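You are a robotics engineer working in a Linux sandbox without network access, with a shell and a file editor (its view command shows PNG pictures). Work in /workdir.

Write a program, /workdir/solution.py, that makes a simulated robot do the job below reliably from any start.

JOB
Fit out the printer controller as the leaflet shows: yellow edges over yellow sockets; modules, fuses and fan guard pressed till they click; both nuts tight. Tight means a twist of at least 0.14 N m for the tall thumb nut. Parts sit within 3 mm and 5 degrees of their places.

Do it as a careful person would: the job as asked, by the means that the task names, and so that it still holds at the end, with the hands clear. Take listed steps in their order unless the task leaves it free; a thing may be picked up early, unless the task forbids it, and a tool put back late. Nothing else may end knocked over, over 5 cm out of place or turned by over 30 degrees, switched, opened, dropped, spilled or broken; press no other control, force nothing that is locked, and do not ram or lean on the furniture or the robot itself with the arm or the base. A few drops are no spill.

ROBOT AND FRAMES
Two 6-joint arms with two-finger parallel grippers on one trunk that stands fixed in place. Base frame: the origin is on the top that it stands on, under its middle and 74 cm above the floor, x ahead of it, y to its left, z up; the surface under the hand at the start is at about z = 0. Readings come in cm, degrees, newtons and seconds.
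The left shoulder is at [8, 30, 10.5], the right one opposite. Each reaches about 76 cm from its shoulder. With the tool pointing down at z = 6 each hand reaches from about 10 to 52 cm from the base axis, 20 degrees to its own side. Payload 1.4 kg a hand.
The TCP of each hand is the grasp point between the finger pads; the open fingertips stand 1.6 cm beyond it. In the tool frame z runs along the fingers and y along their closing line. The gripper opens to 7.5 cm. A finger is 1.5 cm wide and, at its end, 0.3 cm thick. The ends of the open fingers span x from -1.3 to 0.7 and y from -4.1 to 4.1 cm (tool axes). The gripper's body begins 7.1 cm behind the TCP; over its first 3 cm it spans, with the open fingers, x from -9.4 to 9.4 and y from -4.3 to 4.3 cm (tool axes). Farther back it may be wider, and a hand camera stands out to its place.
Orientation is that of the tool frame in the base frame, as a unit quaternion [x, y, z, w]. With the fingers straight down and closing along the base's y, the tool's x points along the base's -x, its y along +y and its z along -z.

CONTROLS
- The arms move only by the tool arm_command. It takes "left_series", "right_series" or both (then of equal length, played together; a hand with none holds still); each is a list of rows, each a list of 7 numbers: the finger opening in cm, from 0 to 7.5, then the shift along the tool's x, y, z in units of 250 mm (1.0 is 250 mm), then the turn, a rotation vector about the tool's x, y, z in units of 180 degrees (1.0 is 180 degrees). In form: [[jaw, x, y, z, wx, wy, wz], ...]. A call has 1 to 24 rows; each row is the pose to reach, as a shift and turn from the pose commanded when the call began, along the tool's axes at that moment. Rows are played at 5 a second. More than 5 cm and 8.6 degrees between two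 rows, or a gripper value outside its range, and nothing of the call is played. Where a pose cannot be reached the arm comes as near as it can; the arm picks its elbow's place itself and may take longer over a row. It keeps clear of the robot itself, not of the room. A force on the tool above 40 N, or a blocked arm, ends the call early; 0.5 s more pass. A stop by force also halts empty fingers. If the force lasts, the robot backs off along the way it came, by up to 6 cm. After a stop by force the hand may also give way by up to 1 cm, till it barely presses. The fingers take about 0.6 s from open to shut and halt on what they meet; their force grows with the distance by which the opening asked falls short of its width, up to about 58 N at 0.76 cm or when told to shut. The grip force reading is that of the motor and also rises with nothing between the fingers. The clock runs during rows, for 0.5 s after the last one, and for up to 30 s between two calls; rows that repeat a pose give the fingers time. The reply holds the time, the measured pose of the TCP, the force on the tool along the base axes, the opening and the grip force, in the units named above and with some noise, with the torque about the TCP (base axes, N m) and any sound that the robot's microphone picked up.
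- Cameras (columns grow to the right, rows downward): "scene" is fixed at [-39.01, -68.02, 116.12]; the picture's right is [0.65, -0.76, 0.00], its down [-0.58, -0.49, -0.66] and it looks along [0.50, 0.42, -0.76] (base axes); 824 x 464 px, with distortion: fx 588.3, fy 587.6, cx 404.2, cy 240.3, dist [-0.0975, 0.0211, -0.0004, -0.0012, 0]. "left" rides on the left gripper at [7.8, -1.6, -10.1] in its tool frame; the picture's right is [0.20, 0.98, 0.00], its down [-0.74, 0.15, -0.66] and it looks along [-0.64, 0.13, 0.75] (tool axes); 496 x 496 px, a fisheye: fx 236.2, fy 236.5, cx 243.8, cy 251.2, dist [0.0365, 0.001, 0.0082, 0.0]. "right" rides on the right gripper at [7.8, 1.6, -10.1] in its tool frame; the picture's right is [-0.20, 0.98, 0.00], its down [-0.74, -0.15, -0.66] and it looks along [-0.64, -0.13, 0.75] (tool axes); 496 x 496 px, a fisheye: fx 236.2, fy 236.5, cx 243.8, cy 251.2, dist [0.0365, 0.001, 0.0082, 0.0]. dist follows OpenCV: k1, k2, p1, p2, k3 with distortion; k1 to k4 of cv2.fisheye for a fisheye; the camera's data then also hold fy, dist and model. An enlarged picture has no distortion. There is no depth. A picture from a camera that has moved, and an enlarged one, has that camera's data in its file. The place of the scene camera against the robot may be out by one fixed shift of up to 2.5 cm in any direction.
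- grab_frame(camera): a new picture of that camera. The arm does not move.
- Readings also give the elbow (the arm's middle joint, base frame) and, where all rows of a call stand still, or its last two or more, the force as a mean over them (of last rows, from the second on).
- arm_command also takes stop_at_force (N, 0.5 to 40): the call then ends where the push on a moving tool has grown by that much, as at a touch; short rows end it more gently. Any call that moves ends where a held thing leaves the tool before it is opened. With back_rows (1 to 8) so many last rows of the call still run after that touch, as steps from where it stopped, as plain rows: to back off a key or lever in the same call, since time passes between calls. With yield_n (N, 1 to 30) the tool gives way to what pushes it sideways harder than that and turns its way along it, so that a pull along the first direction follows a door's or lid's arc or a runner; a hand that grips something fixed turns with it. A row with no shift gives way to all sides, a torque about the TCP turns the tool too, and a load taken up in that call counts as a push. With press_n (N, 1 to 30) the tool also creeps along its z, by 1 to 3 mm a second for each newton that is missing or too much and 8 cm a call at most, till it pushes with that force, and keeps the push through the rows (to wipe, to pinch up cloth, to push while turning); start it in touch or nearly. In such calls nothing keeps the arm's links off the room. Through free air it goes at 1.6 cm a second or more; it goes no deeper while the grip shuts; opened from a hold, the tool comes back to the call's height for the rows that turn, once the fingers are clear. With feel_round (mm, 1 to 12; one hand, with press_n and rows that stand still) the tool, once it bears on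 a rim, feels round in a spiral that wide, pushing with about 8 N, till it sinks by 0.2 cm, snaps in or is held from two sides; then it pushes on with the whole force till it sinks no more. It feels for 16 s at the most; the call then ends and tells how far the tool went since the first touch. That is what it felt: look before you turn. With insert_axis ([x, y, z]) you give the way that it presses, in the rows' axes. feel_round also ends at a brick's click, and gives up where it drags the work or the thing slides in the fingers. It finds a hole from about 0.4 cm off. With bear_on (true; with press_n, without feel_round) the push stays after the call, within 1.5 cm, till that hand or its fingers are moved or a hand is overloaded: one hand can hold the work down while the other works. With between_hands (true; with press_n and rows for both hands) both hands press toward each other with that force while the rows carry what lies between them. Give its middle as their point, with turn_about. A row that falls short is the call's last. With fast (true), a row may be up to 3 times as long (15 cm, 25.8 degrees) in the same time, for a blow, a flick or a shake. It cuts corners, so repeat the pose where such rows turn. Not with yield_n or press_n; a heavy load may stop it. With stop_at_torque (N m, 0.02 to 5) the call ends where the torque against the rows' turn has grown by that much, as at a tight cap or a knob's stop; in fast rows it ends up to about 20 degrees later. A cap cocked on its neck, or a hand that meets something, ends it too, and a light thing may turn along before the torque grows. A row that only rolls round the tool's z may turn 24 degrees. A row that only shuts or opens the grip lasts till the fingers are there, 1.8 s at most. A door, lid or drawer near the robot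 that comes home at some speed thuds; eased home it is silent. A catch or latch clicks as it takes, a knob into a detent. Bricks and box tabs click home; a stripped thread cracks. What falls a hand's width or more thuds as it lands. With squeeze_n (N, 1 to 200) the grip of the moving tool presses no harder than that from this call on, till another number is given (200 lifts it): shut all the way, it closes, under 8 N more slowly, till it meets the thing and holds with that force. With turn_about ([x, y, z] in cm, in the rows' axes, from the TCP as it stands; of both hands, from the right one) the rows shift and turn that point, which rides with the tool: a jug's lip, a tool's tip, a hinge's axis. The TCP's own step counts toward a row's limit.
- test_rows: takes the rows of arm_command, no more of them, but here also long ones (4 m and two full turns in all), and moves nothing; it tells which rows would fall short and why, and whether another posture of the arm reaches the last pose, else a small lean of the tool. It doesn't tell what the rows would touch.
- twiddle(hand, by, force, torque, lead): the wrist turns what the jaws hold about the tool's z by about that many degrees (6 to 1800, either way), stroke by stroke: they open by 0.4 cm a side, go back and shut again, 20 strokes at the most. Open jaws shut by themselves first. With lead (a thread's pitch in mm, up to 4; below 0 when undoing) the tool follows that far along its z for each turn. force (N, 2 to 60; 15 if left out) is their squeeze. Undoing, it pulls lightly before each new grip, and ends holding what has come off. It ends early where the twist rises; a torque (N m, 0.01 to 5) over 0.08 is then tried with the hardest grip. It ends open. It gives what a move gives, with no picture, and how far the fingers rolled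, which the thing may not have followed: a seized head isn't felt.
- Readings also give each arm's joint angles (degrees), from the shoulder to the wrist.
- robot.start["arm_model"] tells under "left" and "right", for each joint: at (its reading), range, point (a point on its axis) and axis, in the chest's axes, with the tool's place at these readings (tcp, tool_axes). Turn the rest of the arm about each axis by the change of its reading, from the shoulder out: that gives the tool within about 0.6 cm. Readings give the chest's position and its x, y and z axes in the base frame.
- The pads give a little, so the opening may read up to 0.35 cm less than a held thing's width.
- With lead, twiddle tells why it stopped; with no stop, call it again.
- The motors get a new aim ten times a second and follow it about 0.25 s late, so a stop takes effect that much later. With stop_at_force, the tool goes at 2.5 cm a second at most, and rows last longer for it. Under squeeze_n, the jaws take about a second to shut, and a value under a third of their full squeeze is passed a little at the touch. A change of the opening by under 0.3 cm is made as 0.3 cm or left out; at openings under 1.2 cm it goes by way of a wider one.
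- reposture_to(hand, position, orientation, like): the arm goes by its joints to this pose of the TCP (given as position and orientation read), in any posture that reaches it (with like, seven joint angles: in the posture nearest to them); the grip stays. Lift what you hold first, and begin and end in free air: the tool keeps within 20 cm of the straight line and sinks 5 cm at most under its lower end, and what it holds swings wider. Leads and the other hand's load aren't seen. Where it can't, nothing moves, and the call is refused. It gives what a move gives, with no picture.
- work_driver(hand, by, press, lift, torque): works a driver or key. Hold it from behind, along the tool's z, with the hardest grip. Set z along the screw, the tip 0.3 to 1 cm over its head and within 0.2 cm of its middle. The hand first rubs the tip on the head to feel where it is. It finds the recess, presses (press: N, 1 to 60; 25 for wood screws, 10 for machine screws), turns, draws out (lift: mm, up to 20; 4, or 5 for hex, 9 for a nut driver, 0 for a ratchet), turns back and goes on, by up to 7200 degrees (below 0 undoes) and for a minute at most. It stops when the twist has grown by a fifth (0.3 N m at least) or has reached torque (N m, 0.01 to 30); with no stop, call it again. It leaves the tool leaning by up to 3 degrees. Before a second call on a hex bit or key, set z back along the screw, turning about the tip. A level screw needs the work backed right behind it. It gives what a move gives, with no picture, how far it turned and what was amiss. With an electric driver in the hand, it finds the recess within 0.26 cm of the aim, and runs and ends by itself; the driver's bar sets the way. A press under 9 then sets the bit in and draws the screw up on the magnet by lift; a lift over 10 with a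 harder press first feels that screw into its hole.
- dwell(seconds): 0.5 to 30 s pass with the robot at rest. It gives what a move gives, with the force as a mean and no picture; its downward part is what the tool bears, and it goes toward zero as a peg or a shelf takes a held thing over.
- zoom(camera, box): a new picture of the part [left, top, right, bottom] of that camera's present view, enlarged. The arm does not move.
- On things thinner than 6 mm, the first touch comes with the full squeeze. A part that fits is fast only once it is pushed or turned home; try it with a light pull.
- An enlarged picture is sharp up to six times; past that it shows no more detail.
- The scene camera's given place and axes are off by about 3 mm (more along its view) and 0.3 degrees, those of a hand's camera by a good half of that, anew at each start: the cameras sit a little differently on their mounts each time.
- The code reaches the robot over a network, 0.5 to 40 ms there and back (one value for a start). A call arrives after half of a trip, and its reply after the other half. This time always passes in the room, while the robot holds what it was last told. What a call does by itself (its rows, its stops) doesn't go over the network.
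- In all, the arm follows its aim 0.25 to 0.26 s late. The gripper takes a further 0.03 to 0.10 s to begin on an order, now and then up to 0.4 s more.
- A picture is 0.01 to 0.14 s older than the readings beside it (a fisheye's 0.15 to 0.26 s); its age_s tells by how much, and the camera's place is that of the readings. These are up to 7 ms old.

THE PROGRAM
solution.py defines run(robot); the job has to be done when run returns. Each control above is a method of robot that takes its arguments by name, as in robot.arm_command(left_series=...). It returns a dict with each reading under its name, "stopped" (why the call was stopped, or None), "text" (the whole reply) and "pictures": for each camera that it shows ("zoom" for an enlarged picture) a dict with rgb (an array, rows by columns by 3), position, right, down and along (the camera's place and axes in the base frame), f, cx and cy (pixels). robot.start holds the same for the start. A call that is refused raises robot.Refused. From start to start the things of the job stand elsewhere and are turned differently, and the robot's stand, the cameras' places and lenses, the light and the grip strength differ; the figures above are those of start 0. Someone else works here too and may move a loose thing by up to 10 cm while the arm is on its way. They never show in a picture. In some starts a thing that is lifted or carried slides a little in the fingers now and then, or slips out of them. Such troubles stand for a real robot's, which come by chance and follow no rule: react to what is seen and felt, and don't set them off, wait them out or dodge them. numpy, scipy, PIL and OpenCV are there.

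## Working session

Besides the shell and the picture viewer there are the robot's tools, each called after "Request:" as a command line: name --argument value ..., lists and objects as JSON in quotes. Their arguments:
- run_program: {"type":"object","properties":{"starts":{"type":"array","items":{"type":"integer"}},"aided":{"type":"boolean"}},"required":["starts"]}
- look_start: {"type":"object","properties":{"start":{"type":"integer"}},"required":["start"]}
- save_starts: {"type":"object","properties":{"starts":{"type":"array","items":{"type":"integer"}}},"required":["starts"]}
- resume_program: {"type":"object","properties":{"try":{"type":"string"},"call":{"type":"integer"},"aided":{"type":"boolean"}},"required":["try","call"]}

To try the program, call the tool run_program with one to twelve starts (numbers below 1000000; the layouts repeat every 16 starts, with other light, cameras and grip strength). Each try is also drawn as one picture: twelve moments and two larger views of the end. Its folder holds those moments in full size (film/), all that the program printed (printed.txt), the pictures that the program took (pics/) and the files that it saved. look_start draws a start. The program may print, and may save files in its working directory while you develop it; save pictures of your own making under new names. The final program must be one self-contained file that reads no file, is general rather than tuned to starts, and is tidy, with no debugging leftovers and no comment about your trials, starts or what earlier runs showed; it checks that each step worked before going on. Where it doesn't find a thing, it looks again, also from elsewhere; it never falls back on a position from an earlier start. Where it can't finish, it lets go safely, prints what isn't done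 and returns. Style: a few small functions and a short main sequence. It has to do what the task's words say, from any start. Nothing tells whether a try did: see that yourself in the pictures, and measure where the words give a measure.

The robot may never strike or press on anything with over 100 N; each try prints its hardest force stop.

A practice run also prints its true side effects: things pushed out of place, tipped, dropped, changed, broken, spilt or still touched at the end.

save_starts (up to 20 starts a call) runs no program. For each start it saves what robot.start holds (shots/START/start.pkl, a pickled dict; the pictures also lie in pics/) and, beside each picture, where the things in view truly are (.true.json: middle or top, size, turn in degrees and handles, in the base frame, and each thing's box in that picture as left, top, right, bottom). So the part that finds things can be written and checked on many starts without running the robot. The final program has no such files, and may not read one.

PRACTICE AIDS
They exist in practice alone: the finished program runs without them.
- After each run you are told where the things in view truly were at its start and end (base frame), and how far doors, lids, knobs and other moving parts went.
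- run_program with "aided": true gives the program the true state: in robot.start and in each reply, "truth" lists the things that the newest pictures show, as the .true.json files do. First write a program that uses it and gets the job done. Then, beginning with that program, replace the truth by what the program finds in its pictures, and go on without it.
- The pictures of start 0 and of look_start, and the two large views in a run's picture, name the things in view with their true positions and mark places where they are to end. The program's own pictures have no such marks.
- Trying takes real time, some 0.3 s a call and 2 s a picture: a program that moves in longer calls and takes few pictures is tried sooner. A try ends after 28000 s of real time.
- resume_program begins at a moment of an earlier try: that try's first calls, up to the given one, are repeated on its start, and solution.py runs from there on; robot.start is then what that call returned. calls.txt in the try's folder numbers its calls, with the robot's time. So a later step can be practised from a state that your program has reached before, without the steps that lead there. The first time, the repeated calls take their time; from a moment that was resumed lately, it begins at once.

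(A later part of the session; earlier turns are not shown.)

Request:
run_program --starts '[90,106,122,138,154,95,111,80,96,88,100,94]'

```text
start 90: the program ran to its end; ended at 506 s after 261 calls; force stops 1, the hardest at 40 N; side effects: cb fuse1 is still touched; picture: runs/028_start90/film.png
truly, at the start (base frame, cm): controller lid middle [44.0, -18.0, 3.1], turned -90.0 degrees; cooling fan middle [10.9, -13.3, 0.5], turned -64.0 degrees; axis driver middle [36.3, 25.0, 0.7], turned -169.0 degrees; axis driver middle [20.1, 19.8, 0.7], turned 21.0 degrees; axis driver middle [29.6, 50.3, 0.7], turned -121.0 degrees; feed driver middle [47.7, 12.5, 0.7], turned -93.0 degrees; heater relay middle [43.0, 19.9, 1.0], turned 20.0 degrees; heater relay middle [48.4, 25.8, 0.8], turned -72.0 degrees; radio module middle [19.6, 41.1, 0.8], turned -8.0 degrees; red fuse middle [59.8, 26.7, 0.2], turned -27.0 degrees; green fuse middle [56.3, 39.9, 0.2], turned 76.0 degrees; fan guard middle [26.5, -17.0, 0.4], turned 14.0 degrees; tall thumb nut middle [26.8, -25.9, 1.0], turned -112.0 degrees; tall thumb nut middle [21.4, -10.1, 1.0], turned 16.0 degrees; parts pad middle [34.0, 37.0, 0.3], turned -90.0 degrees; fuse holder middle [46.0, 37.0, 0.6], turned -90.0 degrees
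truly, at the end (base frame, cm): controller lid middle [44.0, -18.0, 3.1], turned -90.0 degrees; cooling fan middle [10.9, -13.3, 0.5], turned -64.0 degrees; axis driver middle [36.3, 25.0, 0.7], turned -169.0 degrees; axis driver middle [20.1, 19.8, 0.7], turned 21.0 degrees; axis driver middle [29.6, 50.3, 0.7], turned -121.0 degrees; feed driver middle [47.7, 12.5, 0.7], turned -93.0 degrees; heater relay middle [43.0, 19.9, 1.0], turned 20.0 degrees; heater relay middle [48.4, 25.8, 0.8], turned -72.0 degrees; radio module middle [19.6, 41.1, 0.8], turned -8.0 degrees; red fuse middle [33.0, 4.4, 2.4], turned 90.0 degrees; green fuse middle [26.9, -10.4, 10.6], turned -5.0 degrees; fan guard middle [26.5, -17.0, 0.4], turned 14.0 degrees; tall thumb nut middle [26.8, -25.9, 1.0], turned -112.0 degrees; tall thumb nut middle [21.4, -10.1, 1.0], turned 16.0 degrees; leaflet middle [61.7, 1.7, 13.3], turned -91.0 degrees
CRASH RuntimeError: call budget
028_start90 t 506 real 768 calls 261

start 106: the program ran to its end; ended at 372 s after 199 calls; force stops 0; side effects: none; picture: runs/028_start106/film.png
truly, at the start (base frame, cm): controller lid middle [44.0, -18.0, 3.1], turned -90.0 degrees; axis driver middle [36.3, 25.0, 0.7], turned -169.0 degrees; axis driver middle [20.1, 19.8, 0.7], turned 21.0 degrees; axis driver middle [29.6, 50.3, 0.7], turned -121.0 degrees; feed driver middle [47.7, 12.5, 0.7], turned -93.0 degrees; heater relay middle [43.0, 19.9, 1.0], turned 20.0 degrees; heater relay middle [48.4, 25.8, 0.8], turned -72.0 degrees; radio module middle [19.6, 41.1, 0.8], turned -8.0 degrees; red fuse middle [59.8, 26.7, 0.2], turned -27.0 degrees; green fuse middle [56.3, 39.9, 0.2], turned 76.0 degrees; fan guard middle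 [26.5, -17.0, 0.4], turned 14.0 degrees; tall thumb nut middle [26.8, -25.9, 1.0], turned -112.0 degrees; tall thumb nut middle [21.4, -10.1, 1.0], turned 16.0 degrees; parts pad middle [34.0, 37.0, 0.3], turned -90.0 degrees; fuse holder middle [46.0, 37.0, 0.6], turned -90.0 degrees; leaflet middle [61.7, 1.7, 13.3], turned -91.0 degrees
truly, at the end (base frame, cm): controller lid middle [44.0, -18.0, 3.1], turned -90.0 degrees; cooling fan middle [10.9, -13.3, 0.5], turned -64.0 degrees; axis driver middle [36.3, 25.0, 0.7], turned -169.0 degrees; axis driver middle [20.1, 19.8, 0.7], turned 21.0 degrees; axis driver middle [29.6, 50.3, 0.7], turned -121.0 degrees; feed driver middle [47.7, 12.5, 0.7], turned -93.0 degrees; heater relay middle [43.0, 19.9, 1.0], turned 20.0 degrees; heater relay middle [48.4, 25.8, 0.8], turned -72.0 degrees; radio module middle [19.6, 41.1, 0.8], turned -8.0 degrees; red fuse middle [33.0, 4.4, 2.4], turned -90.0 degrees; green fuse middle [30.4, 4.4, 2.4], turned 90.0 degrees; fan guard middle [26.5, -17.0, 0.4], turned 14.0 degrees; tall thumb nut middle [26.8, -25.9, 1.0], turned -112.0 degrees; tall thumb nut middle [21.4, -10.1, 1.0], turned 16.0 degrees; leaflet middle [61.7, 1.7, 13.3], turned -91.0 degrees; parts pad middle [34.0, 37.0, 0.3], turned -90.0 degrees
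028_start106 t 372 real 619 calls 199

start 122: the program ran to its end; ended at 392 s after 214 calls; force stops 0; side effects: none; picture: runs/028_start122/film.png
truly, at the start (base frame, cm): controller lid middle [44.0, -18.0, 3.1], turned -90.0 degrees; cooling fan middle [10.9, -13.3, 0.5], turned -64.0 degrees; axis driver middle [36.3, 25.0, 0.7], turned -169.0 degrees; axis driver middle [20.1, 19.8, 0.7], turned 21.0 degrees; axis driver middle [29.6, 50.3, 0.7], turned -121.0 degrees; feed driver middle [47.7, 12.5, 0.7], turned -93.0 degrees; heater relay middle [43.0, 19.9, 1.0], turned 20.0 degrees; heater relay middle [48.4, 25.8, 0.8], turned -72.0 degrees; radio module middle [19.6, 41.1, 0.8], turned -8.0 degrees; red fuse middle [59.8, 26.7, 0.2], turned -27.0 degrees; green fuse middle [56.3, 39.9, 0.2], turned 76.0 degrees; fan guard middle [26.5, -17.0, 0.4], turned 14.0 degrees; tall thumb nut middle [26.8, -25.9, 1.0], turned -112.0 degrees; tall thumb nut middle [21.4, -10.1, 1.0], turned 16.0 degrees; parts pad middle [34.0, 37.0, 0.3], turned -90.0 degrees; fuse holder middle [46.0, 37.0, 0.6], turned -90.0 degrees
truly, at the end (base frame, cm): controller lid middle [44.0, -18.0, 3.1], turned -90.0 degrees; cooling fan middle [10.9, -13.3, 0.5], turned -64.0 degrees; axis driver middle [36.3, 25.0, 0.7], turned -169.0 degrees; axis driver middle [20.1, 19.8, 0.7], turned 21.0 degrees; axis driver middle [29.6, 50.3, 0.7], turned -121.0 degrees; feed driver middle [47.7, 12.5, 0.7], turned -93.0 degrees; heater relay middle [43.0, 19.9, 1.0], turned 20.0 degrees; heater relay middle [48.4, 25.8, 0.8], turned -72.0 degrees; radio module middle [19.6, 41.1, 0.8], turned -8.0 degrees; red fuse middle [33.0, 4.4, 2.4],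 turned 90.0 degrees; green fuse middle [30.4, 4.4, 2.4], turned 90.0 degrees; fan guard middle [26.5, -17.0, 0.4], turned 14.0 degrees; tall thumb nut middle [26.8, -25.9, 1.0], turned -112.0 degrees; leaflet middle [61.7, 1.7, 13.3], turned -91.0 degrees; parts pad middle [34.0, 37.0, 0.3], turned -90.0 degrees; fuse holder middle [46.0, 37.0, 0.6], turned -90.0 degrees
028_start122 t 392 real 657 calls 214

start 138: the program ran to its end; ended at 409 s after 215 calls; force stops 0; side effects: none; picture: runs/028_start138/film.png
truly, at the start (base frame, cm): controller lid middle [44.0, -18.0, 3.1], turned -90.0 degrees; cooling fan middle [10.9, -13.3, 0.5], turned -64.0 degrees; axis driver middle [36.3, 25.0, 0.7], turned -169.0 degrees; axis driver middle [20.1, 19.8, 0.7], turned 21.0 degrees; axis driver middle [29.6, 50.3, 0.7], turned -121.0 degrees; feed driver middle [47.7, 12.5, 0.7], turned -93.0 degrees; heater relay middle [43.0, 19.9, 1.0], turned 20.0 degrees; heater relay middle [48.4, 25.8, 0.8], turned -72.0 degrees; radio module middle [19.6, 41.1, 0.8], turned -8.0 degrees; red fuse middle [59.8, 26.7, 0.2], turned -27.0 degrees; green fuse middle [56.3, 39.9, 0.2], turned 76.0 degrees; fan guard middle [26.5, -17.0, 0.4], turned 14.0 degrees; tall thumb nut middle [26.8, -25.9, 1.0], turned -112.0 degrees; tall thumb nut middle [21.4, -10.1, 1.0], turned 16.0 degrees; parts pad middle [34.0, 37.0, 0.3], turned -90.0 degrees; fuse holder middle [46.0, 37.0, 0.6], turned -90.0 degrees
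truly, at the end (base frame, cm): controller lid middle [44.0, -18.0, 3.1], turned -90.0 degrees; cooling fan middle [10.9, -13.3, 0.5], turned -64.0 degrees; axis driver middle [36.3, 25.0, 0.7], turned -169.0 degrees; axis driver middle [20.1, 19.8, 0.7], turned 21.0 degrees; axis driver middle [29.6, 50.3, 0.7], turned -121.0 degrees; feed driver middle [47.7, 12.5, 0.7], turned -93.0 degrees; heater relay middle [43.0, 19.9, 1.0], turned 20.0 degrees; heater relay middle [48.4, 25.8, 0.8], turned -72.0 degrees; radio module middle [19.6, 41.1, 0.8], turned -8.0 degrees; red fuse middle [33.0, 4.4, 2.4], turned 90.0 degrees; green fuse middle [30.4, 4.4, 2.4], turned 90.0 degrees; fan guard middle [26.5, -17.0, 0.4], turned 14.0 degrees; tall thumb nut middle [26.8, -25.9, 1.0], turned -112.0 degrees; tall thumb nut middle [21.4, -10.1, 1.0], turned 16.0 degrees; leaflet middle [61.7, 1.7, 13.3], turned -91.0 degrees; parts pad middle [34.0, 37.0, 0.3], turned -90.0 degrees
028_start138 t 408 real 704 calls 215

start 154: the program ran to its end; ended at 412 s after 226 calls; force stops 0; side effects: none; picture: runs/028_start154/film.png
truly, at the start (base frame, cm): controller lid middle [44.0, -18.0, 3.1], turned -90.0 degrees; cooling fan middle [10.9, -13.3, 0.5], turned -64.0 degrees; axis driver middle [36.3, 25.0, 0.7], turned -169.0 degrees; axis driver middle [20.1, 19.8, 0.7], turned 21.0 degrees; axis driver middle [29.6, 50.3, 0.7], turned -121.0 degrees; feed driver middle [47.7, 12.5, 0.7], turned -93.0 degrees; heater relay middle [43.0, 19.9, 1.0], turned 20.0 degrees; heater relay middle [48.4, 25.8, 0.8], turned -72.0 degrees; radio module middle [19.6, 41.1, 0.8], turned -8.0 degrees; red fuse middle [59.8, 26.7, 0.2], turned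 -27.0 degrees; green fuse middle [56.3, 39.9, 0.2], turned 76.0 degrees; fan guard middle [26.5, -17.0, 0.4], turned 14.0 degrees; tall thumb nut middle [26.8, -25.9, 1.0], turned -112.0 degrees; tall thumb nut middle [21.4, -10.1, 1.0], turned 16.0 degrees; parts pad middle [34.0, 37.0, 0.3], turned -90.0 degrees; fuse holder middle [46.0, 37.0, 0.6], turned -90.0 degrees
truly, at the end (base frame, cm): controller lid middle [44.0, -18.0, 3.1], turned -90.0 degrees; cooling fan middle [10.9, -13.3, 0.5], turned -64.0 degrees; axis driver middle [36.3, 25.0, 0.7], turned -169.0 degrees; axis driver middle [20.1, 19.8, 0.7], turned 21.0 degrees; axis driver middle [29.6, 50.3, 0.7], turned -121.0 degrees; feed driver middle [47.7, 12.5, 0.7], turned -93.0 degrees; heater relay middle [43.0, 19.9, 1.0], turned 20.0 degrees; heater relay middle [48.4, 25.8, 0.8], turned -72.0 degrees; radio module middle [19.6, 41.1, 0.8], turned -8.0 degrees; red fuse middle [33.0, 4.4, 2.4], turned 90.0 degrees; green fuse middle [30.4, 4.4, 2.4], turned 90.0 degrees; tall thumb nut middle [26.8, -25.9, 1.0], turned -112.0 degrees; tall thumb nut middle [21.4, -10.1, 1.0], turned 16.0 degrees; leaflet middle [61.7, 1.7, 13.3], turned -91.0 degrees; parts pad middle [34.0, 37.0, 0.3], turned -90.0 degrees; fuse holder middle [46.0, 37.0, 0.6], turned -90.0 degrees
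028_start154 t 412 real 682 calls 226

start 95: the program ran to its end; ended at 385 s after 202 calls; force stops 0; side effects: none; picture: runs/028_start95/film.png
truly, at the start (base frame, cm): controller lid middle [39.0, -41.3, 3.1], turned -91.0 degrees; cooling fan middle [21.7, -37.3, 0.5], turned -56.0 degrees; axis driver middle [22.0, 29.7, 1.3], turned -106.0 degrees; axis driver middle [38.9, -5.7, 0.7], turned -5.0 degrees; axis driver middle [7.7, -0.7, 0.7], turned -62.0 degrees; feed driver middle [28.3, -22.9, 0.9], turned -132.0 degrees; heater relay middle [34.1, 0.5, 1.2], turned 100.0 degrees; heater relay middle [21.8, -4.7, 1.2], turned -14.0 degrees; radio module middle [36.4, 8.5, 0.8], turned 126.0 degrees; red fuse middle [60.5, 13.9, 0.2], turned 106.0 degrees; green fuse middle [45.9, 24.3, 0.2], turned 156.0 degrees; fan guard middle [25.1, -48.9, 0.4], turned 116.0 degrees; tall thumb nut middle [13.9, -25.2, 1.0], turned -153.0 degrees; tall thumb nut middle [14.1, -55.8, 1.0], turned 6.0 degrees; fuse holder middle [41.0, 17.0, 0.6], turned -90.0 degrees; parts pad middle [29.1, 21.6, 0.3], turned -85.0 degrees
truly, at the end (base frame, cm): controller lid middle [39.0, -41.3, 3.1], turned -91.0 degrees; cooling fan middle [21.7, -37.3, 0.5], turned -56.0 degrees; axis driver middle [22.0, 29.7, 1.3], turned -106.0 degrees; axis driver middle [38.9, -5.7, 0.7], turned -5.0 degrees; axis driver middle [7.7, -0.7, 0.7], turned -62.0 degrees; feed driver middle [28.3, -22.9, 0.9], turned -132.0 degrees; heater relay middle [34.1, 0.5, 1.2], turned 100.0 degrees; heater relay middle [21.8, -4.7, 1.2], turned -14.0 degrees; radio module middle [36.4, 8.5, 0.8], turned 126.0 degrees; red fuse middle [28.0, -15.7, 2.4],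 turned 90.0 degrees; green fuse middle [45.9, 24.3, 0.2], turned 156.0 degrees; fan guard middle [25.1, -48.9, 0.4], turned 116.0 degrees; tall thumb nut middle [25.4, 4.1, 1.0], turned -16.0 degrees; tall thumb nut middle [14.1, -55.8, 1.0], turned 6.0 degrees; parts pad middle [29.1, 21.6, 0.3], turned -85.0 degrees; leaflet middle [57.4, -19.5, 13.3], turned -92.0 degrees
028_start95 t 385 real 635 calls 202

start 111: the program ran to its end; ended at 334 s after 165 calls; force stops 0; side effects: none; picture: runs/028_start111/film.png
truly, at the start (base frame, cm): controller lid middle [39.0, -41.3, 3.1], turned -91.0 degrees; cooling fan middle [21.7, -37.3, 0.5], turned -56.0 degrees; axis driver middle [22.0, 29.7, 1.3], turned -106.0 degrees; axis driver middle [38.9, -5.7, 0.7], turned -5.0 degrees; axis driver middle [7.7, -0.7, 0.7], turned -62.0 degrees; feed driver middle [28.3, -22.9, 0.9], turned -132.0 degrees; heater relay middle [34.1, 0.5, 1.2], turned 100.0 degrees; heater relay middle [21.8, -4.7, 1.2], turned -14.0 degrees; radio module middle [36.4, 8.5, 0.8], turned 126.0 degrees; red fuse middle [60.5, 13.9, 0.2], turned 106.0 degrees; green fuse middle [45.9, 24.3, 0.2], turned 156.0 degrees; fan guard middle [25.1, -48.9, 0.4], turned 116.0 degrees; tall thumb nut middle [13.9, -25.2, 1.0], turned -153.0 degrees; fuse holder middle [41.0, 17.0, 0.6], turned -90.0 degrees; parts pad middle [29.1, 21.6, 0.3], turned -85.0 degrees; leaflet middle [57.4, -19.5, 13.3], turned -92.0 degrees
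truly, at the end (base frame, cm): controller lid middle [39.0, -41.3, 3.1], turned -91.0 degrees; cooling fan middle [21.7, -37.3, 0.5], turned -56.0 degrees; axis driver middle [22.0, 29.7, 1.3], turned -106.0 degrees; axis driver middle [38.9, -5.7, 0.7], turned -5.0 degrees; axis driver middle [7.7, -0.7, 0.7], turned -62.0 degrees; feed driver middle [28.3, -22.9, 0.9], turned -132.0 degrees; heater relay middle [34.1, 0.5, 1.2], turned 100.0 degrees; heater relay middle [21.8, -4.7, 1.2], turned -14.0 degrees; radio module middle [36.4, 8.5, 0.8], turned 126.0 degrees; red fuse middle [28.0, -15.6, 2.4], turned 90.0 degrees; green fuse middle [45.9, 24.3, 0.2], turned 156.0 degrees; fan guard middle [25.1, -48.9, 0.4], turned 116.0 degrees; tall thumb nut middle [15.2, -6.0, 1.0], turned -49.0 degrees; tall thumb nut middle [14.1, -55.8, 1.0], turned 6.0 degrees; fuse holder middle [41.0, 17.0, 0.6], turned -90.0 degrees; parts pad middle [29.1, 21.6, 0.3], turned -85.0 degrees
028_start111 t 334 real 552 calls 165

start 80: the program ran to its end; ended at 440 s after 261 calls; force stops 0; side effects: cb fuse0 is still touched; picture: runs/028_start80/film.png
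truly, at the start (base frame, cm): controller lid middle [48.5, -33.7, 3.1], turned 110.0 degrees; cooling fan middle [10.4, -6.1, 0.5], turned -170.0 degrees; axis driver middle [7.0, 6.8, 0.7], turned 106.0 degrees; axis driver middle [41.2, 8.3, 0.7], turned -105.0 degrees; axis driver middle [33.0, 45.3, 0.7], turned -69.0 degrees; feed driver middle [20.9, 34.7, 1.0], turned -177.0 degrees; heater relay middle [16.8, 3.7, 0.8], turned -5.0 degrees; heater relay middle [12.5, 10.3, 0.8], turned -154.0 degrees; radio module middle [33.5, 26.2, 1.4], turned 63.0 degrees; red fuse middle [31.4, 13.0, 0.4], turned -129.0 degrees; green fuse middle [43.6, 15.7, 0.2], turned -80.0 degrees; fan guard middle [23.1, -40.4, 0.4], turned -151.0 degrees; tall thumb nut middle [18.5, -1.9, 1.0], turned 164.0 degrees; tall thumb nut middle [31.3, -23.3, 1.0], turned 96.0 degrees; fuse holder middle [41.0, 27.0, 0.6], turned -90.0 degrees; parts pad middle [27.7, 26.6, 0.3], turned -96.0 degrees
truly, at the end (base frame, cm): controller lid middle [48.5, -33.7, 3.1], turned 110.0 degrees; axis driver middle [7.0, 6.8, 0.7], turned 106.0 degrees; axis driver middle [33.0, 45.3, 0.7], turned -69.0 degrees; feed driver middle [20.9, 34.7, 1.0], turned -177.0 degrees; heater relay middle [16.8, 3.7, 0.8], turned -5.0 degrees; heater relay middle [12.5, 10.3, 0.8], turned -154.0 degrees; radio module middle [33.5, 26.2, 1.4], turned 63.0 degrees; red fuse middle [26.8, 0.2, 10.9], turned 17.0 degrees; fan guard middle [23.1, -40.4, 0.4], turned -151.0 degrees; tall thumb nut middle [18.5, -1.9, 1.0], turned 164.0 degrees; tall thumb nut middle [31.3, -23.3, 1.0], turned 96.0 degrees; parts pad middle [27.7, 26.6, 0.3], turned -96.0 degrees; leaflet middle [58.0, 6.8, 13.3], turned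 -96.0 degrees; fuse holder middle [41.0, 27.0, 0.6], turned -90.0 degrees
CRASH RuntimeError: call budget
028_start80 t 440 real 767 calls 261

start 96: the program ran to its end; ended at 372 s after 200 calls; force stops 0; side effects: none; picture: runs/028_start96/film.png
truly, at the start (base frame, cm): controller lid middle [48.5, -33.7, 3.1], turned 110.0 degrees; cooling fan middle [10.4, -6.1, 0.5], turned -170.0 degrees; axis driver middle [7.0, 6.8, 0.7], turned 106.0 degrees; axis driver middle [41.2, 8.3, 0.7], turned -105.0 degrees; axis driver middle [33.0, 45.3, 0.7], turned -69.0 degrees; feed driver middle [20.9, 34.7, 1.0], turned -177.0 degrees; heater relay middle [16.8, 3.7, 0.8], turned -5.0 degrees; heater relay middle [12.5, 10.3, 0.8], turned -154.0 degrees; radio module middle [33.5, 26.2, 1.4], turned 63.0 degrees; red fuse middle [31.4, 13.0, 0.4], turned -129.0 degrees; green fuse middle [43.6, 15.7, 0.2], turned -80.0 degrees; fan guard middle [23.1, -40.4, 0.4], turned -151.0 degrees; tall thumb nut middle [18.5, -1.9, 1.0], turned 164.0 degrees; tall thumb nut middle [31.3, -23.3, 1.0], turned 96.0 degrees; fuse holder middle [41.0, 27.0, 0.6], turned -90.0 degrees; parts pad middle [27.7, 26.6, 0.3], turned -96.0 degrees
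truly, at the end (base frame, cm): controller lid middle [48.5, -33.7, 3.1], turned 110.0 degrees; cooling fan middle [10.4, -6.1, 0.5], turned -170.0 degrees; axis driver middle [7.0, 6.8, 0.7], turned 106.0 degrees; axis driver middle [41.2, 8.3, 0.7], turned -105.0 degrees; axis driver middle [33.0, 45.3, 0.7], turned -69.0 degrees; heater relay middle [16.8, 3.7, 0.8], turned -5.0 degrees; heater relay middle [12.5, 10.3, 0.8], turned -154.0 degrees; radio module middle [33.5, 26.2, 1.4], turned 63.0 degrees; red fuse middle [28.0, -5.6, 2.4], turned 90.0 degrees; green fuse middle [25.4, -5.6, 2.4], turned -90.0 degrees; fan guard middle [23.1, -40.4, 0.4], turned -151.0 degrees; tall thumb nut middle [18.5, -1.9, 1.0], turned 164.0 degrees; tall thumb nut middle [31.3, -23.3, 1.0], turned 96.0 degrees; parts pad middle [27.7, 26.6, 0.3], turned -96.0 degrees; leaflet middle [58.0, 6.8, 13.3], turned -96.0 degrees; fuse holder middle [41.0, 27.0, 0.6], turned -90.0 degrees
028_start96 t 372 real 670 calls 200

start 88: the program ran to its end; ended at 230 s after 115 calls; force stops 0; side effects: none; picture: runs/028_start88/film.png
truly, at the start (base frame, cm): controller lid middle [48.8, -24.0, 3.1], turned -55.0 degrees; cooling fan middle [14.8, -22.6, 0.5], turned -179.0 degrees; axis driver middle [32.3, 46.6, 1.0], turned 65.0 degrees; axis driver middle [46.8, 5.9, 0.7], turned -27.0 degrees; axis driver middle [47.9, 15.2, 0.7], turned 86.0 degrees; feed driver middle [24.6, -1.2, 0.7], turned -118.0 degrees; heater relay middle [19.4, 16.3, 0.8], turned 54.0 degrees; radio module middle [46.5, 27.0, 0.8], turned -21.0 degrees; red fuse middle [16.0, 50.1, 0.2], turned 106.0 degrees; green fuse middle [41.8, 35.7, 0.8], turned 104.0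 degrees; fan guard middle [16.4, -12.3, 0.4], turned 143.0 degrees; tall thumb nut middle [28.5, -19.9, 1.0], turned -43.0 degrees; tall thumb nut middle [10.5, 4.5, 1.0], turned -97.0 degrees; parts pad middle [35.3, 35.7, 0.3], turned -87.0 degrees; fuse holder middle [46.0, 37.0, 0.6], turned -90.0 degrees; leaflet middle [62.7, 10.5, 13.3], turned -89.0 degrees
truly, at the end (base frame, cm): controller lid middle [48.8, -24.0, 3.1], turned -55.0 degrees; cooling fan middle [14.8, -22.6, 0.5], turned -179.0 degrees; axis driver middle [32.3, 46.6, 1.0], turned 65.0 degrees; axis driver middle [46.8, 5.9, 0.7], turned -27.0 degrees; axis driver middle [47.9, 15.2, 0.7], turned 86.0 degrees; feed driver middle [24.6, -1.2, 0.7], turned -118.0 degrees; heater relay middle [52.5, 40.9, 0.8], turned -48.0 degrees; heater relay middle [19.4, 16.3, 0.8], turned 54.0 degrees; radio module middle [46.5, 27.0, 0.8], turned -21.0 degrees; red fuse middle [33.0, 4.4, 2.4], turned 90.0 degrees; green fuse middle [41.8, 35.7, 0.8], turned 104.0 degrees; fan guard middle [16.4, -12.3, 0.4], turned 143.0 degrees; tall thumb nut middle [18.1, -0.2, 0.9], turned 106.0 degrees; parts pad middle [35.3, 35.7, 0.3], turned -87.0 degrees; leaflet middle [62.7, 10.5, 13.3], turned -89.0 degrees; fuse holder middle [46.0, 37.0, 0.6], turned -90.0 degrees
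028_start88 t 230 real 413 calls 115

start 100: the program ran to its end; ended at 272 s after 150 calls; force stops 0; side effects: none; picture: runs/028_start100/film.png
truly, at the start (base frame, cm): controller lid middle [44.6, -26.8, 3.1], turned 1.0 degrees; cooling fan middle [29.2, -20.0, 0.5], turned 80.0 degrees; axis driver middle [33.2, 37.2, 1.3], turned 160.0 degrees; axis driver middle [12.4, 14.8, 0.7], turned -132.0 degrees; axis driver middle [20.7, 24.3, 0.7], turned 156.0 degrees; feed driver middle [16.2, 37.3, 0.7], turned -122.0 degrees; heater relay middle [33.1, 15.6, 0.8], turned 152.0 degrees; heater relay middle [41.4, 5.3, 1.2], turned 25.0 degrees; radio module middle [19.2, 18.4, 0.8], turned 87.0 degrees; red fuse middle [46.4, 7.1, 0.2], turned 68.0 degrees; green fuse middle [44.9, 11.9, 0.2], turned -127.0 degrees; fan guard middle [33.0, -37.2, 0.4], turned -49.0 degrees; tall thumb nut middle [10.6, -8.5, 1.0], turned 170.0 degrees; tall thumb nut middle [13.1, -2.5, 1.0], turned 143.0 degrees; parts pad middle [34.7, 30.5, 0.3], turned -93.0 degrees; fuse holder middle [46.0, 27.0, 0.6], turned -90.0 degrees
truly, at the end (base frame, cm): controller lid middle [44.6, -26.8, 3.1], turned 1.0 degrees; cooling fan middle [29.2, -20.0, 0.5], turned 80.0 degrees; axis driver middle [33.2, 37.2, 1.3], turned 160.0 degrees; axis driver middle [12.4, 14.8, 0.7], turned -132.0 degrees; axis driver middle [20.7, 24.3, 0.7], turned 156.0 degrees; feed driver middle [16.2, 37.3, 0.7], turned -122.0 degrees; heater relay middle [33.1, 15.6, 0.8], turned 152.0 degrees; heater relay middle [41.4, 5.3, 1.2], turned 25.0 degrees; radio module middle [19.2, 18.4, 0.8], turned 87.0 degrees; red fuse middle [46.4, 7.1, 0.2], turned 68.0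 degrees; green fuse middle [30.4, -5.6, 2.4], turned 90.0 degrees; fan guard middle [33.0, -37.2, 0.4], turned -49.0 degrees; tall thumb nut middle [10.6, -8.5, 1.0], turned 170.0 degrees; tall thumb nut middle [13.1, -2.5, 1.0], turned 143.0 degrees; parts pad middle [34.7, 30.5, 0.3], turned -93.0 degrees; leaflet middle [62.7, 2.5, 13.3], turned -94.0 degrees
028_start100 t 271 real 480 calls 150

start 94: the program ran to its end; ended at 459 s after 261 calls; force stops 0; side effects: none; picture: runs/028_start94/film.png
truly, at the start (base frame, cm): controller lid middle [48.0, -58.5, 3.1], turned -17.0 degrees; cooling fan middle [12.8, -62.6, 0.5], turned -134.0 degrees; axis driver middle [20.8, -12.4, 0.7], turned 16.0 degrees; axis driver middle [16.6, 10.6, 0.7], turned -149.0 degrees; axis driver middle [35.7, 16.1, 1.3], turned -103.0 degrees; feed driver middle [29.1, -35.3, 0.7], turned 176.0 degrees; heater relay middle [39.1, 24.4, 0.8], turned 103.0 degrees; heater relay middle [41.9, -16.5, 1.2], turned -5.0 degrees; radio module middle [51.8, 23.6, 0.8], turned -58.0 degrees; red fuse middle [54.6, 12.5, 0.2], turned -105.0 degrees; green fuse middle [35.2, 21.4, 0.2], turned -21.0 degrees; fan guard middle [39.8, -40.6, 0.4], turned -57.0 degrees; tall thumb nut middle [18.1, -53.1, 1.0], turned -38.0 degrees; tall thumb nut middle [27.5, -43.8, 1.0], turned -115.0 degrees; filament carton middle [63.0, 40.0, 10.3], turned -87.0 degrees; fuse holder middle [46.0, 7.0, 0.6], turned -90.0 degrees
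truly, at the end (base frame, cm): controller lid middle [48.0, -58.5, 3.1], turned -17.0 degrees; cooling fan middle [12.8, -62.6, 0.5], turned -134.0 degrees; axis driver middle [20.8, -12.4, 0.7], turned 16.0 degrees; axis driver middle [16.6, 10.6, 0.7], turned -149.0 degrees; axis driver middle [35.7, 16.1, 1.3], turned -103.0 degrees; feed driver middle [29.1, -35.3, 0.7], turned 176.0 degrees; heater relay middle [39.1, 24.4, 0.8], turned 103.0 degrees; heater relay middle [41.9, -16.5, 1.2], turned -5.0 degrees; radio module middle [52.6, 24.3, 0.8], turned -62.0 degrees; red fuse middle [33.0, -25.6, 2.4], turned 90.0 degrees; green fuse middle [30.4, -25.6, 2.4], turned 90.0 degrees; fan guard middle [39.8, -40.6, 0.4], turned -57.0 degrees; tall thumb nut middle [18.1, -53.1, 1.0], turned -38.0 degrees; tall thumb nut middle [27.5, -43.8, 1.0], turned -115.0 degrees; parts pad middle [32.0, 6.1, 0.3], turned -86.0 degrees; leaflet middle [63.2, -12.4, 13.3], turned -93.0 degrees
028_start94 t 459 real 744 calls 261
```

```bash
cd /workdir; ls; W=1000 dev/sm 028 | cut -c1-1000 | head -80
```

```text
dev
pics
runs
shots
solution.py
src
src_026
start0
028_start100 28:chart | S7@52 58:out sight; 60:out sight; 143: snap | stop
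028_start106 28:chart | S8@50 72:lay_d | S7@131 192: snap | stop
028_start111 30:chart | S10@52 56:lies out reach; 72:lay_d | S8@77 95:fingers didn't meet;
028_start122 28:chart | S8@54 70:lay_d 146: snap | stop | S7@153
028_start138 30:chart | S8@49 62:lay_d | S7@128 163:fingers didn't meet; 208: snap | stop
028_start154 28:chart | S8@49 65:lay_d | S7@131 152:lies otherwise than seemed; 154:lies otherwise than seemed; 176:fingers didn't meet; 219: snap | stop
028_start80 28:chart | S8@54 69:lay_d 115:out sight; 159:out sight; 183:out sight; 184:lay_d 231:out sight; 257:arm can't make move; 261:Trace
028_start88 29:chart | S10@50 62:lay_d | S8@67 108: snap | stop
028_start90 32:chart | S8@58 67:arm can't make move; 69:stopped in row 3 (left han; 107:chart 152:fingers didn't meet; 202: snap | stop | S7@209 245:fingers didn't meet; 261:Trace
028_start94 25:chart | S7@47 | S8@99 116:fingers didn't meet; 130:fingers didn't meet; 145:fingers didn't meet; 159:fingers didn't meet; 178:lay_d 254: snap | stop
028_start95 29:chart | S10@47 56:lies otherwise than seemed; 58:lies otherwise than seemed; 75:lay_d | S8@80 100:lay_d 121:fingers didn't meet; 174:out sight;
028_start96 32:chart | S8@56 70:lay_d | S7@134
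```

```bash
cd /workdir; dev/lg 028_start90 58 112 1 230 | head -90
```

```text
58 STEP 8
58 inspect left red fuse [48. 11.75 .6]
61 = identify (feed driver, [48.07 13.68 1.02
61 inspect left red fuse [59.25 28. .6]
64 = identify (red fuse, [60.81 27.93 .10
67 SETBACK the arm cant make a move
69 l 6 j3.68 g3.71 f0 p [62.35 30.68 3.85] F [2 0 0] stopped in row 3 (left hand) the force on the tool passed its limit at 40 N (the readings are from after the stop)
69 SETBACK stopped in row 3 (left hand) the force on the tool passed its limit at 40 N (the readings are from after the stop)
69 inspect left red fuse [60.38 27.1 .35]
72 = identify (None, None)
78 inspect left red fuse [25.25 27.25 .6]
81 = identify (None, None)
81 inspect left red fuse [53.25 26.5 .6]
84 = identify (None, None)
84 inspect left red fuse [1. 7.5 .6]
87 = identify (None, None)
87 inspect left red fuse [48.75 26.25 .6]
91 = identify (None, None)
91 inspect left red fuse [43.5 20. .6]
94 = identify (None, None)
94 inspect right red fuse [34. -61.75 .6]
97 = identify (None, None)
97 inspect right red fuse [27.25 -26. .6]
100 = identify (None, None)
100 inspect right red fuse [21.75 -10.5 .6]
104 = identify (None, None)
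104 inspect left red fuse [56. 40.5 .6]
107 = identify (None, None)
107 chart_anew
```

```bash
cd /workdir; wc -l src/*; cat src/m_handling.py
```

```text
    91 src/a_geometry.py
   132 src/b_solids.py
    91 src/c_models.py
   263 src/d_vision.py
    61 src/e_kinds.py
    47 src/f_chain.py
   257 src/g_arm.py
   133 src/h_chart.py
   126 src/i_bench.py
   141 src/j_survey.py
   160 src/k_finding.py
   204 src/l_grasps.py
   198 src/m_handling.py
   241 src/n_fitting.py
    52 src/o_main.py
  2197 total
# ---------------------------------------------------------------- picking up, passing on and laying down

def squared(kind, held):
    """How a part sits between the fingers once they have turned it square and pushed it to their middle."""
    closing = held[1, :3]
    face = np.eye(3)[abs(closing).argmax()] * np.sign(closing)
    face = held[:3, :3] @ (unit(closing * (1, 1, 0)) if kind is NUT and not face[2] else face)
    centre = middle(kind, held)
    return pose(-centre[1] * Y) @ turn_onto(face, Y, centre) @ held


def let_go(arm, spare=SPARE):
    arm.load = None
    arm.grip(arm.gap + 0.3 + 2 * spare)


def look_in_hand(bench, arm):
    """Finds out how the load sits between the fingers, if need be before another background. What is edge-on between
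    them can't be judged from there, and what can't be seen is taken to be as it was."""
    kind = arm.load
    for _ in range(3 * (arm.gap > THIN)):
        view = arm.close_view(middle(kind, arm.part), 1.2 * kind.shape.radius + 0.6)
        try:
            arm.held = inverse(arm.tool) @ follow(view, kind, tilted(kind, arm.part, arm.tool[:3, 1], 14, 2), 0.7)
            return
        except Setback:
            tools = bench.viewpoints(arm, arm.tool[:3, 3] * (1, 1, 0), (24, 36))
            bench.go_to_best(arm, tools, abs(bench.effort(arm, tools) - 1.5))


def close_in(arm, kind, frame, aim, locate):
    """Brings the open fingers about a part, looking at it on the way. Aim gives the tool's pose for the part's, and
    locate gives the part's pose from a picture and a guess."""
    for back in (1.8, 1.8, 1.8, 0):
        view = arm.close_view(middle(kind, frame), 1.2 * kind.shape.radius + 1.5)
        before, frame = frame, locate(view, frame)
        if apart(before, frame)[1] > 35:
            raise Setback("a part lies otherwise than it seemed")
        tool = aim(frame)
        if length((moved(inverse(tool), moved(arm.tool, TIP * Z)))[:2]) < 0.25 and apart(arm.tool, tool)[0] < 2.4 or not back:
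            break
        arm.slide(tool @ pose(-back * Z))
    arm.settle(tool, 0.12, 2)
    return frame


def take_hold(arm, kind, frame, widths, aim, locate, flat=False):
    """Closes in on a part and shuts the fingers on it, to a gap between two widths. About a flat part they first feel for
    the ground; else they try a little further where they shut on nothing, and less far where they meet too much.
    Where that fails, the hand is open and drawn back."""
    opening = arm.opening
    try:
        frame = close_in(arm, kind, frame, aim, locate)
        tool, ahead = aim(frame), unit(middle(kind, frame) - (arm.tool @ arm.mount)[:3, 3]) + arm.tool[:3, 2]
        if flat:
            arm.press(-Z, 1, 5)
        arm.grip(0)
        for _ in range(0 if flat else 2):
            if not EMPTY < arm.gap < widths[1]:
                frame, tool = pose(ahead * (0.2 if arm.gap < widths[1] else -0.13)) @ np.array([frame, tool])
                arm.grip(opening)
                arm.settle(tool, 0.12, 2)
                arm.grip(0)
        if not max(widths[0], EMPTY) < arm.gap < widths[1]:
            raise Setback("the fingers didn't meet a part")
    except Setback:
        arm.grip(opening)
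        arm.back_off(4)
        raise
    arm.load, arm.held, arm.goes = kind, squared(kind, inverse(arm.tool) @ frame), 0


def pick_up(bench, kind, options):
    """Finds a part and lifts it with the arm and grasp that serve best. That grasp then counts as a little worse, and
    as missed till the part is off the ground."""
    arm, frame = find(bench, kind)
    choices = [(each, picking_grasps(bench, each, kind, frame, options[each] + shifting_grasps(bench, kind, frame))) for each in bench.arms]
    arm, grasps = min(choices, key=lambda choice: choice[1].costs.min(initial=np.inf) - 0.5 * (choice[0] is arm))
    if not len(grasps.costs):
        raise Setback("a part lies out of reach")
    grasp = grasps[:1]
    options[arm] = options[arm].plus(3.0 * (apart(options[arm].frames, grasp.frames[0])[1] < 15))
    lean = angle_between(picking_poses(kind, frame, grasp)[0][0, :3, 2], -Z)

    def aim(seen):
        return picking_pose(bench, kind, seen, grasp, max(lean, 30))[0]

    def locate(view, guess):
        return grounded(bench, kind, view.eye, follow(view, kind, tilted(kind, guess, Z, 12, 1), 1.5, True))

    bench.misses.append(aim(frame))
    bench.make_room(arm, aim(frame))
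    arm.opening = min(grasp.widths[0] + 2 * SPARE, WIDEST)
    bench.travel(arm, aim(frame) @ pose(-3 * Z))
    flat = kind.shape.sizes.min() < THIN and middle(kind, frame)[2] < 1.2 and np.ptp(moved(frame, kind.shape.corners)[:, 2]) < 1
    take_hold(arm, kind, frame, grasp.widths[0] + (-0.7, 0.9), aim, locate, flat)
    bench.chart.clear(middle(kind, arm.part), kind.shape.radius + 1.2)
    bench.forget(middle(kind, arm.part))
    arm.back_off(3.5)
    bench.misses.pop()
    return arm


def meeting_places(bench, giver, takes, count=8000):
    """Poses of a held part in mid-air, with the number of a grasp for the other hand, the handiest first."""
    taker = giver.other
    frames = pose(bench.random.uniform((16, -24, 9), (44, 24, 20), (count, 3)), Rotation.random(count, rng=bench.random).as_matrix())
    frames = frames[giver.slack(frames @ inverse(giver.held)) > 8]
    gives, tools = frames @ inverse(giver.held), frames[:, None] @ takes.frames
    slack = np.minimum(taker.slack(tools), taker.slack(tools @ pose(-5 * Z)))
    slack = np.minimum(slack, np.minimum(giver.slack(gives), giver.slack(gives @ pose(-5 * Z)))[:, None])
    over_board = np.maximum(16 - length(frames[:, :2, 3] - bench.board[:2, 3]), 0)
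    costs = takes.costs + barred(slack > 7) + 30 / np.maximum(slack, 1) + (frames[:, 2, 3] / 5 + over_board / 5 + bench.effort(giver, gives) / 2)[:, None]
    for number, k in zip(*np.unravel_index(np.argsort(costs, axis=None)[: min(np.isfinite(costs).sum(), 150)], costs.shape)):
        giving, taking = giver.solve(gives[number]), taker.solve(tools[number, k] @ pose(np.outer((0, -5), Z)))
        fixed = bench.fixtures(CRUISE - 1)
        if (bench.gaps(giver, giving, fixed + taker.link_solids(taking[0])) > 1 and not bench.folded(giver, giving)
                and bench.gaps(taker, taking, fixed + giver.link_solids(giving), 3).min() > 1 and not bench.folded(taker, taking).any()):
            yield frames[number], k


def hand_over(bench, giver, place):
    """Passes the load to the other hand, in a grasp to fit it with; False where there is none."""
    kind, taker = giver.load, giver.other
    takes = fitting_grasps(bench, taker, kind, place)
    takes = takes.plus(passing_costs(giver, kind, inverse(giver.held), giver.gap + 0.15, takes) + bench.random.uniform(0, 0.5, len(takes.costs)))[:8]
    frame, k = next(meeting_places(bench, giver, takes), (None, None))
    if frame is None:
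        return False

    def locate(view, guess):
        """The giver knows better how the part is turned, and about as well how far away it is."""
        seen = follow(view, kind, tilted(kind, guess, giver.tool[:3, 1], 12, 1), 1.2)
        ray, shift = unit(middle(kind, seen) - view.eye), middle(kind, seen) - middle(kind, giver.part)
        attitude = between(giver.part, seen, 0.3 if apart(giver.part, seen)[1] < 35 else 1)
        return pose(middle(kind, seen) - middle(kind, attitude) + ray * (0.1 - 0.5 * shift @ ray)) @ attitude

    bench.make_room(giver, frame @ inverse(giver.held))
    bench.travel(giver, frame @ inverse(giver.held))
    look_in_hand(bench, giver)
    taker.opening = takes.widths[k] + 2 * SPARE
    bench.travel(taker, giver.part @ takes.frames[k] @ pose(-4.5 * Z))
    take_hold(taker, kind, giver.part, takes.widths[k] + (-0.7, 0.15), lambda seen: seen @ takes.frames[k], locate)
    let_go(giver, 0.4)
    giver.back_off(5)
    return True


def laying_places(bench, arm, options, count=900):
    """Poses on open ground in which an arm can lay its load, and what they cost; the handiest to pick it from first."""
    kind, room = arm.load, bench.chart.room()
    points = bench.random.uniform((14, -52, 0), (47, 52, 0), (20 * count, 3))
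    points = points[np.argsort(-np.minimum(bench.chart.at(room, points), kind.shape.radius + 3), kind="stable")[:count]]
    level = inverse(frame_along(np.array([X, Y, Z, -X, -Y, -Z]), (0.6, 0.5, 0.4)))
    attitude = level[(level @ inverse(arm.held))[:, 2, 2].argmin()]
    frames = pose(points) @ turn(Z, bench.random.uniform(0, 360, count)) @ attitude @ pose(-kind.shape.centre)
    frames = pose(-moved(frames, kind.shape.corners)[..., 2].min(-1)[:, None] * Z) @ frames
    frames = frames[np.isfinite(strain(bench, arm, frames @ inverse(arm.held)))]
    tools, centres, further = frames @ inverse(arm.held), middle(kind, frames), []
    for each in bench.arms:
        grasps = options[each][angle_between((attitude @ options[each].frames)[:, :3, 2], -Z) < STEEPEST][:24]
        further.append((grasps.costs + picking_costs(bench, each, kind, frames, grasps)).min(-1, initial=2 * SHIFTING))
    costs = (strain(bench, arm, tools) + bench.effort(arm, tools) / 3 + length(centres - 25 * X) / 10
             + 3 * np.maximum(kind.shape.radius + 3 - bench.chart.at(room, centres), 0)
             + barred((bench.gaps(arm, arm.solve(tools), bench.fixtures(-1.5)) > 0.5) & ~bench.folded(arm, arm.solve(tools))))
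    order = np.argsort(costs + np.min(further, 0))[: np.isfinite(costs).sum()]
    return frames[order], costs[order]


def lay_down(bench, arm, options):
    """Lays the load where it can be picked better. The fingers open by degrees, so that it doesn't roll."""
    kind, (frames, costs) = arm.load, laying_places(bench, arm, options)
    if not len(frames):
        raise Setback("there is nowhere to lay a part")
    picking = [min(picking_grasps(bench, each, kind, frame, options[each]).costs.min(initial=2 * SHIFTING) for each in bench.arms) for frame in frames[:12]]
    tool = frames[np.argmin(costs[:12] + picking)] @ inverse(arm.held)
    bench.make_room(arm, tool)
    bench.travel(arm, pose(1.8 * Z) @ tool)
    arm.press(-Z, 1.5, 14)
    bench.note(np.r_[middle(kind, arm.part)[:2], 0.6], kind)
    let_go(arm, 0.05)
    let_go(arm, 0.4)
    arm.back_off(3)


def fetch(bench, kind, place, options):
    """Ends with an arm that holds a part so that it can fit it; gives that arm and the pose for the part. A hold that
    has failed three times is given up for a new one."""
    for _ in range(7):
        arm = next((arm for arm in bench.arms if arm.load), None) or pick_up(bench, kind, options)
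        look_in_hand(bench, arm)
        arm.goes = (arm.goes + 1) % 4
        costs, goals = fitting_costs(bench, arm, kind, place, gathered([(inverse(arm.held), arm.gap + 0.15, 0)]))
        if arm.goes and np.isfinite(costs[0]):
            return arm, goals[0]
        if not (arm.goes and hand_over(bench, arm, place)):
            lay_down(bench, arm, options)
    raise Setback("a part can't be taken the right way")
```

```bash
cd /workdir; cat dev/lg; grep -nE "^(6[3-9]|7[0-2]) " runs/028_start90/log.txt | cut -c1-330 | head -50; sed -n 60,74p runs/028_start90/calls.txt | cut -c1-260
```

```text
#!/usr/bin/env python
"""lg RUN from to [level 0..3 | regex to keep] [width]"""
import sys,re
run,a,b=sys.argv[1],int(sys.argv[2]),int(sys.argv[3]); lv=sys.argv[4] if len(sys.argv)>4 else '1'; w=int(sys.argv[5]) if len(sys.argv)>5 else 130
keep={'0':r'STEP|SETBACK|REFUSED|stopped|Error|^\d+ (lay_down|chart_anew|note_)|heard: (?!snap)'}
keep['1']=keep['0']+r'|miss|= identify|^\d+ (inspect|hand_over|screw)|heard|feel|torque'
keep['2']=r'^\d+ (?!= (find|inspect|close_in|pick_up|fetch|hand_over)|find|close_in|pick_up|look_in|identify|park|~|fetch|carry)'
keep['3']=r'^\d+ (?!= (find|inspect|pick_up|fetch|hand_over)|find|close_in|pick_up|identify|park|fetch|carry)'
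last=''
for l in open('/workdir/runs/%s/log.txt'%run):
    m=re.match(r'\s*(\d+)\s+[\d.]+\s+(.*)',l)
    if not m or not a<=int(m[1])<=b: continue
    l=m[1]+' '+m[2]
    for x,y in ((r' +',' '),(r'\b0\.(\d)',r'.\1'),(r' x\([^)]*\)',''),(r' cpu [\d.]+',''),('; the commanded pose is now.*',''),(' share ',' '),(r'\. arm ',''),(r' n \d+>','>'),(' jaw ',' j'),(' gap ',' g'),(' grip ',' f'),(r"['{}:]",''),('axis driver','drv'),('thumb nut','nut'),(r'\[ ','['),(r' \]',']'),(' views ',' v')): l=re.sub(x,y,l)
    if lv in '01': l=re.sub(' held .*| z\\(.*','',l)
    if re.search(keep.get(lv,lv).replace('heard:','heard'),l) and l!=last: print(l[:w].rstrip()); last=l
60 141.1 s grab_frame
61 141.3 s zoom
62 147.2 s arm_command
63 147.2 s grab_frame
64 147.5 s zoom
65 153.8 s arm_command
66 157.9 s arm_command
67 158.0 s zoom
68 159.1 s arm_command
69 160.1 s arm_command
70 163.3 s arm_command
71 163.3 s grab_frame
72 163.6 s zoom
73 168.4 s arm_command
74 168.4 s grab_frame
```

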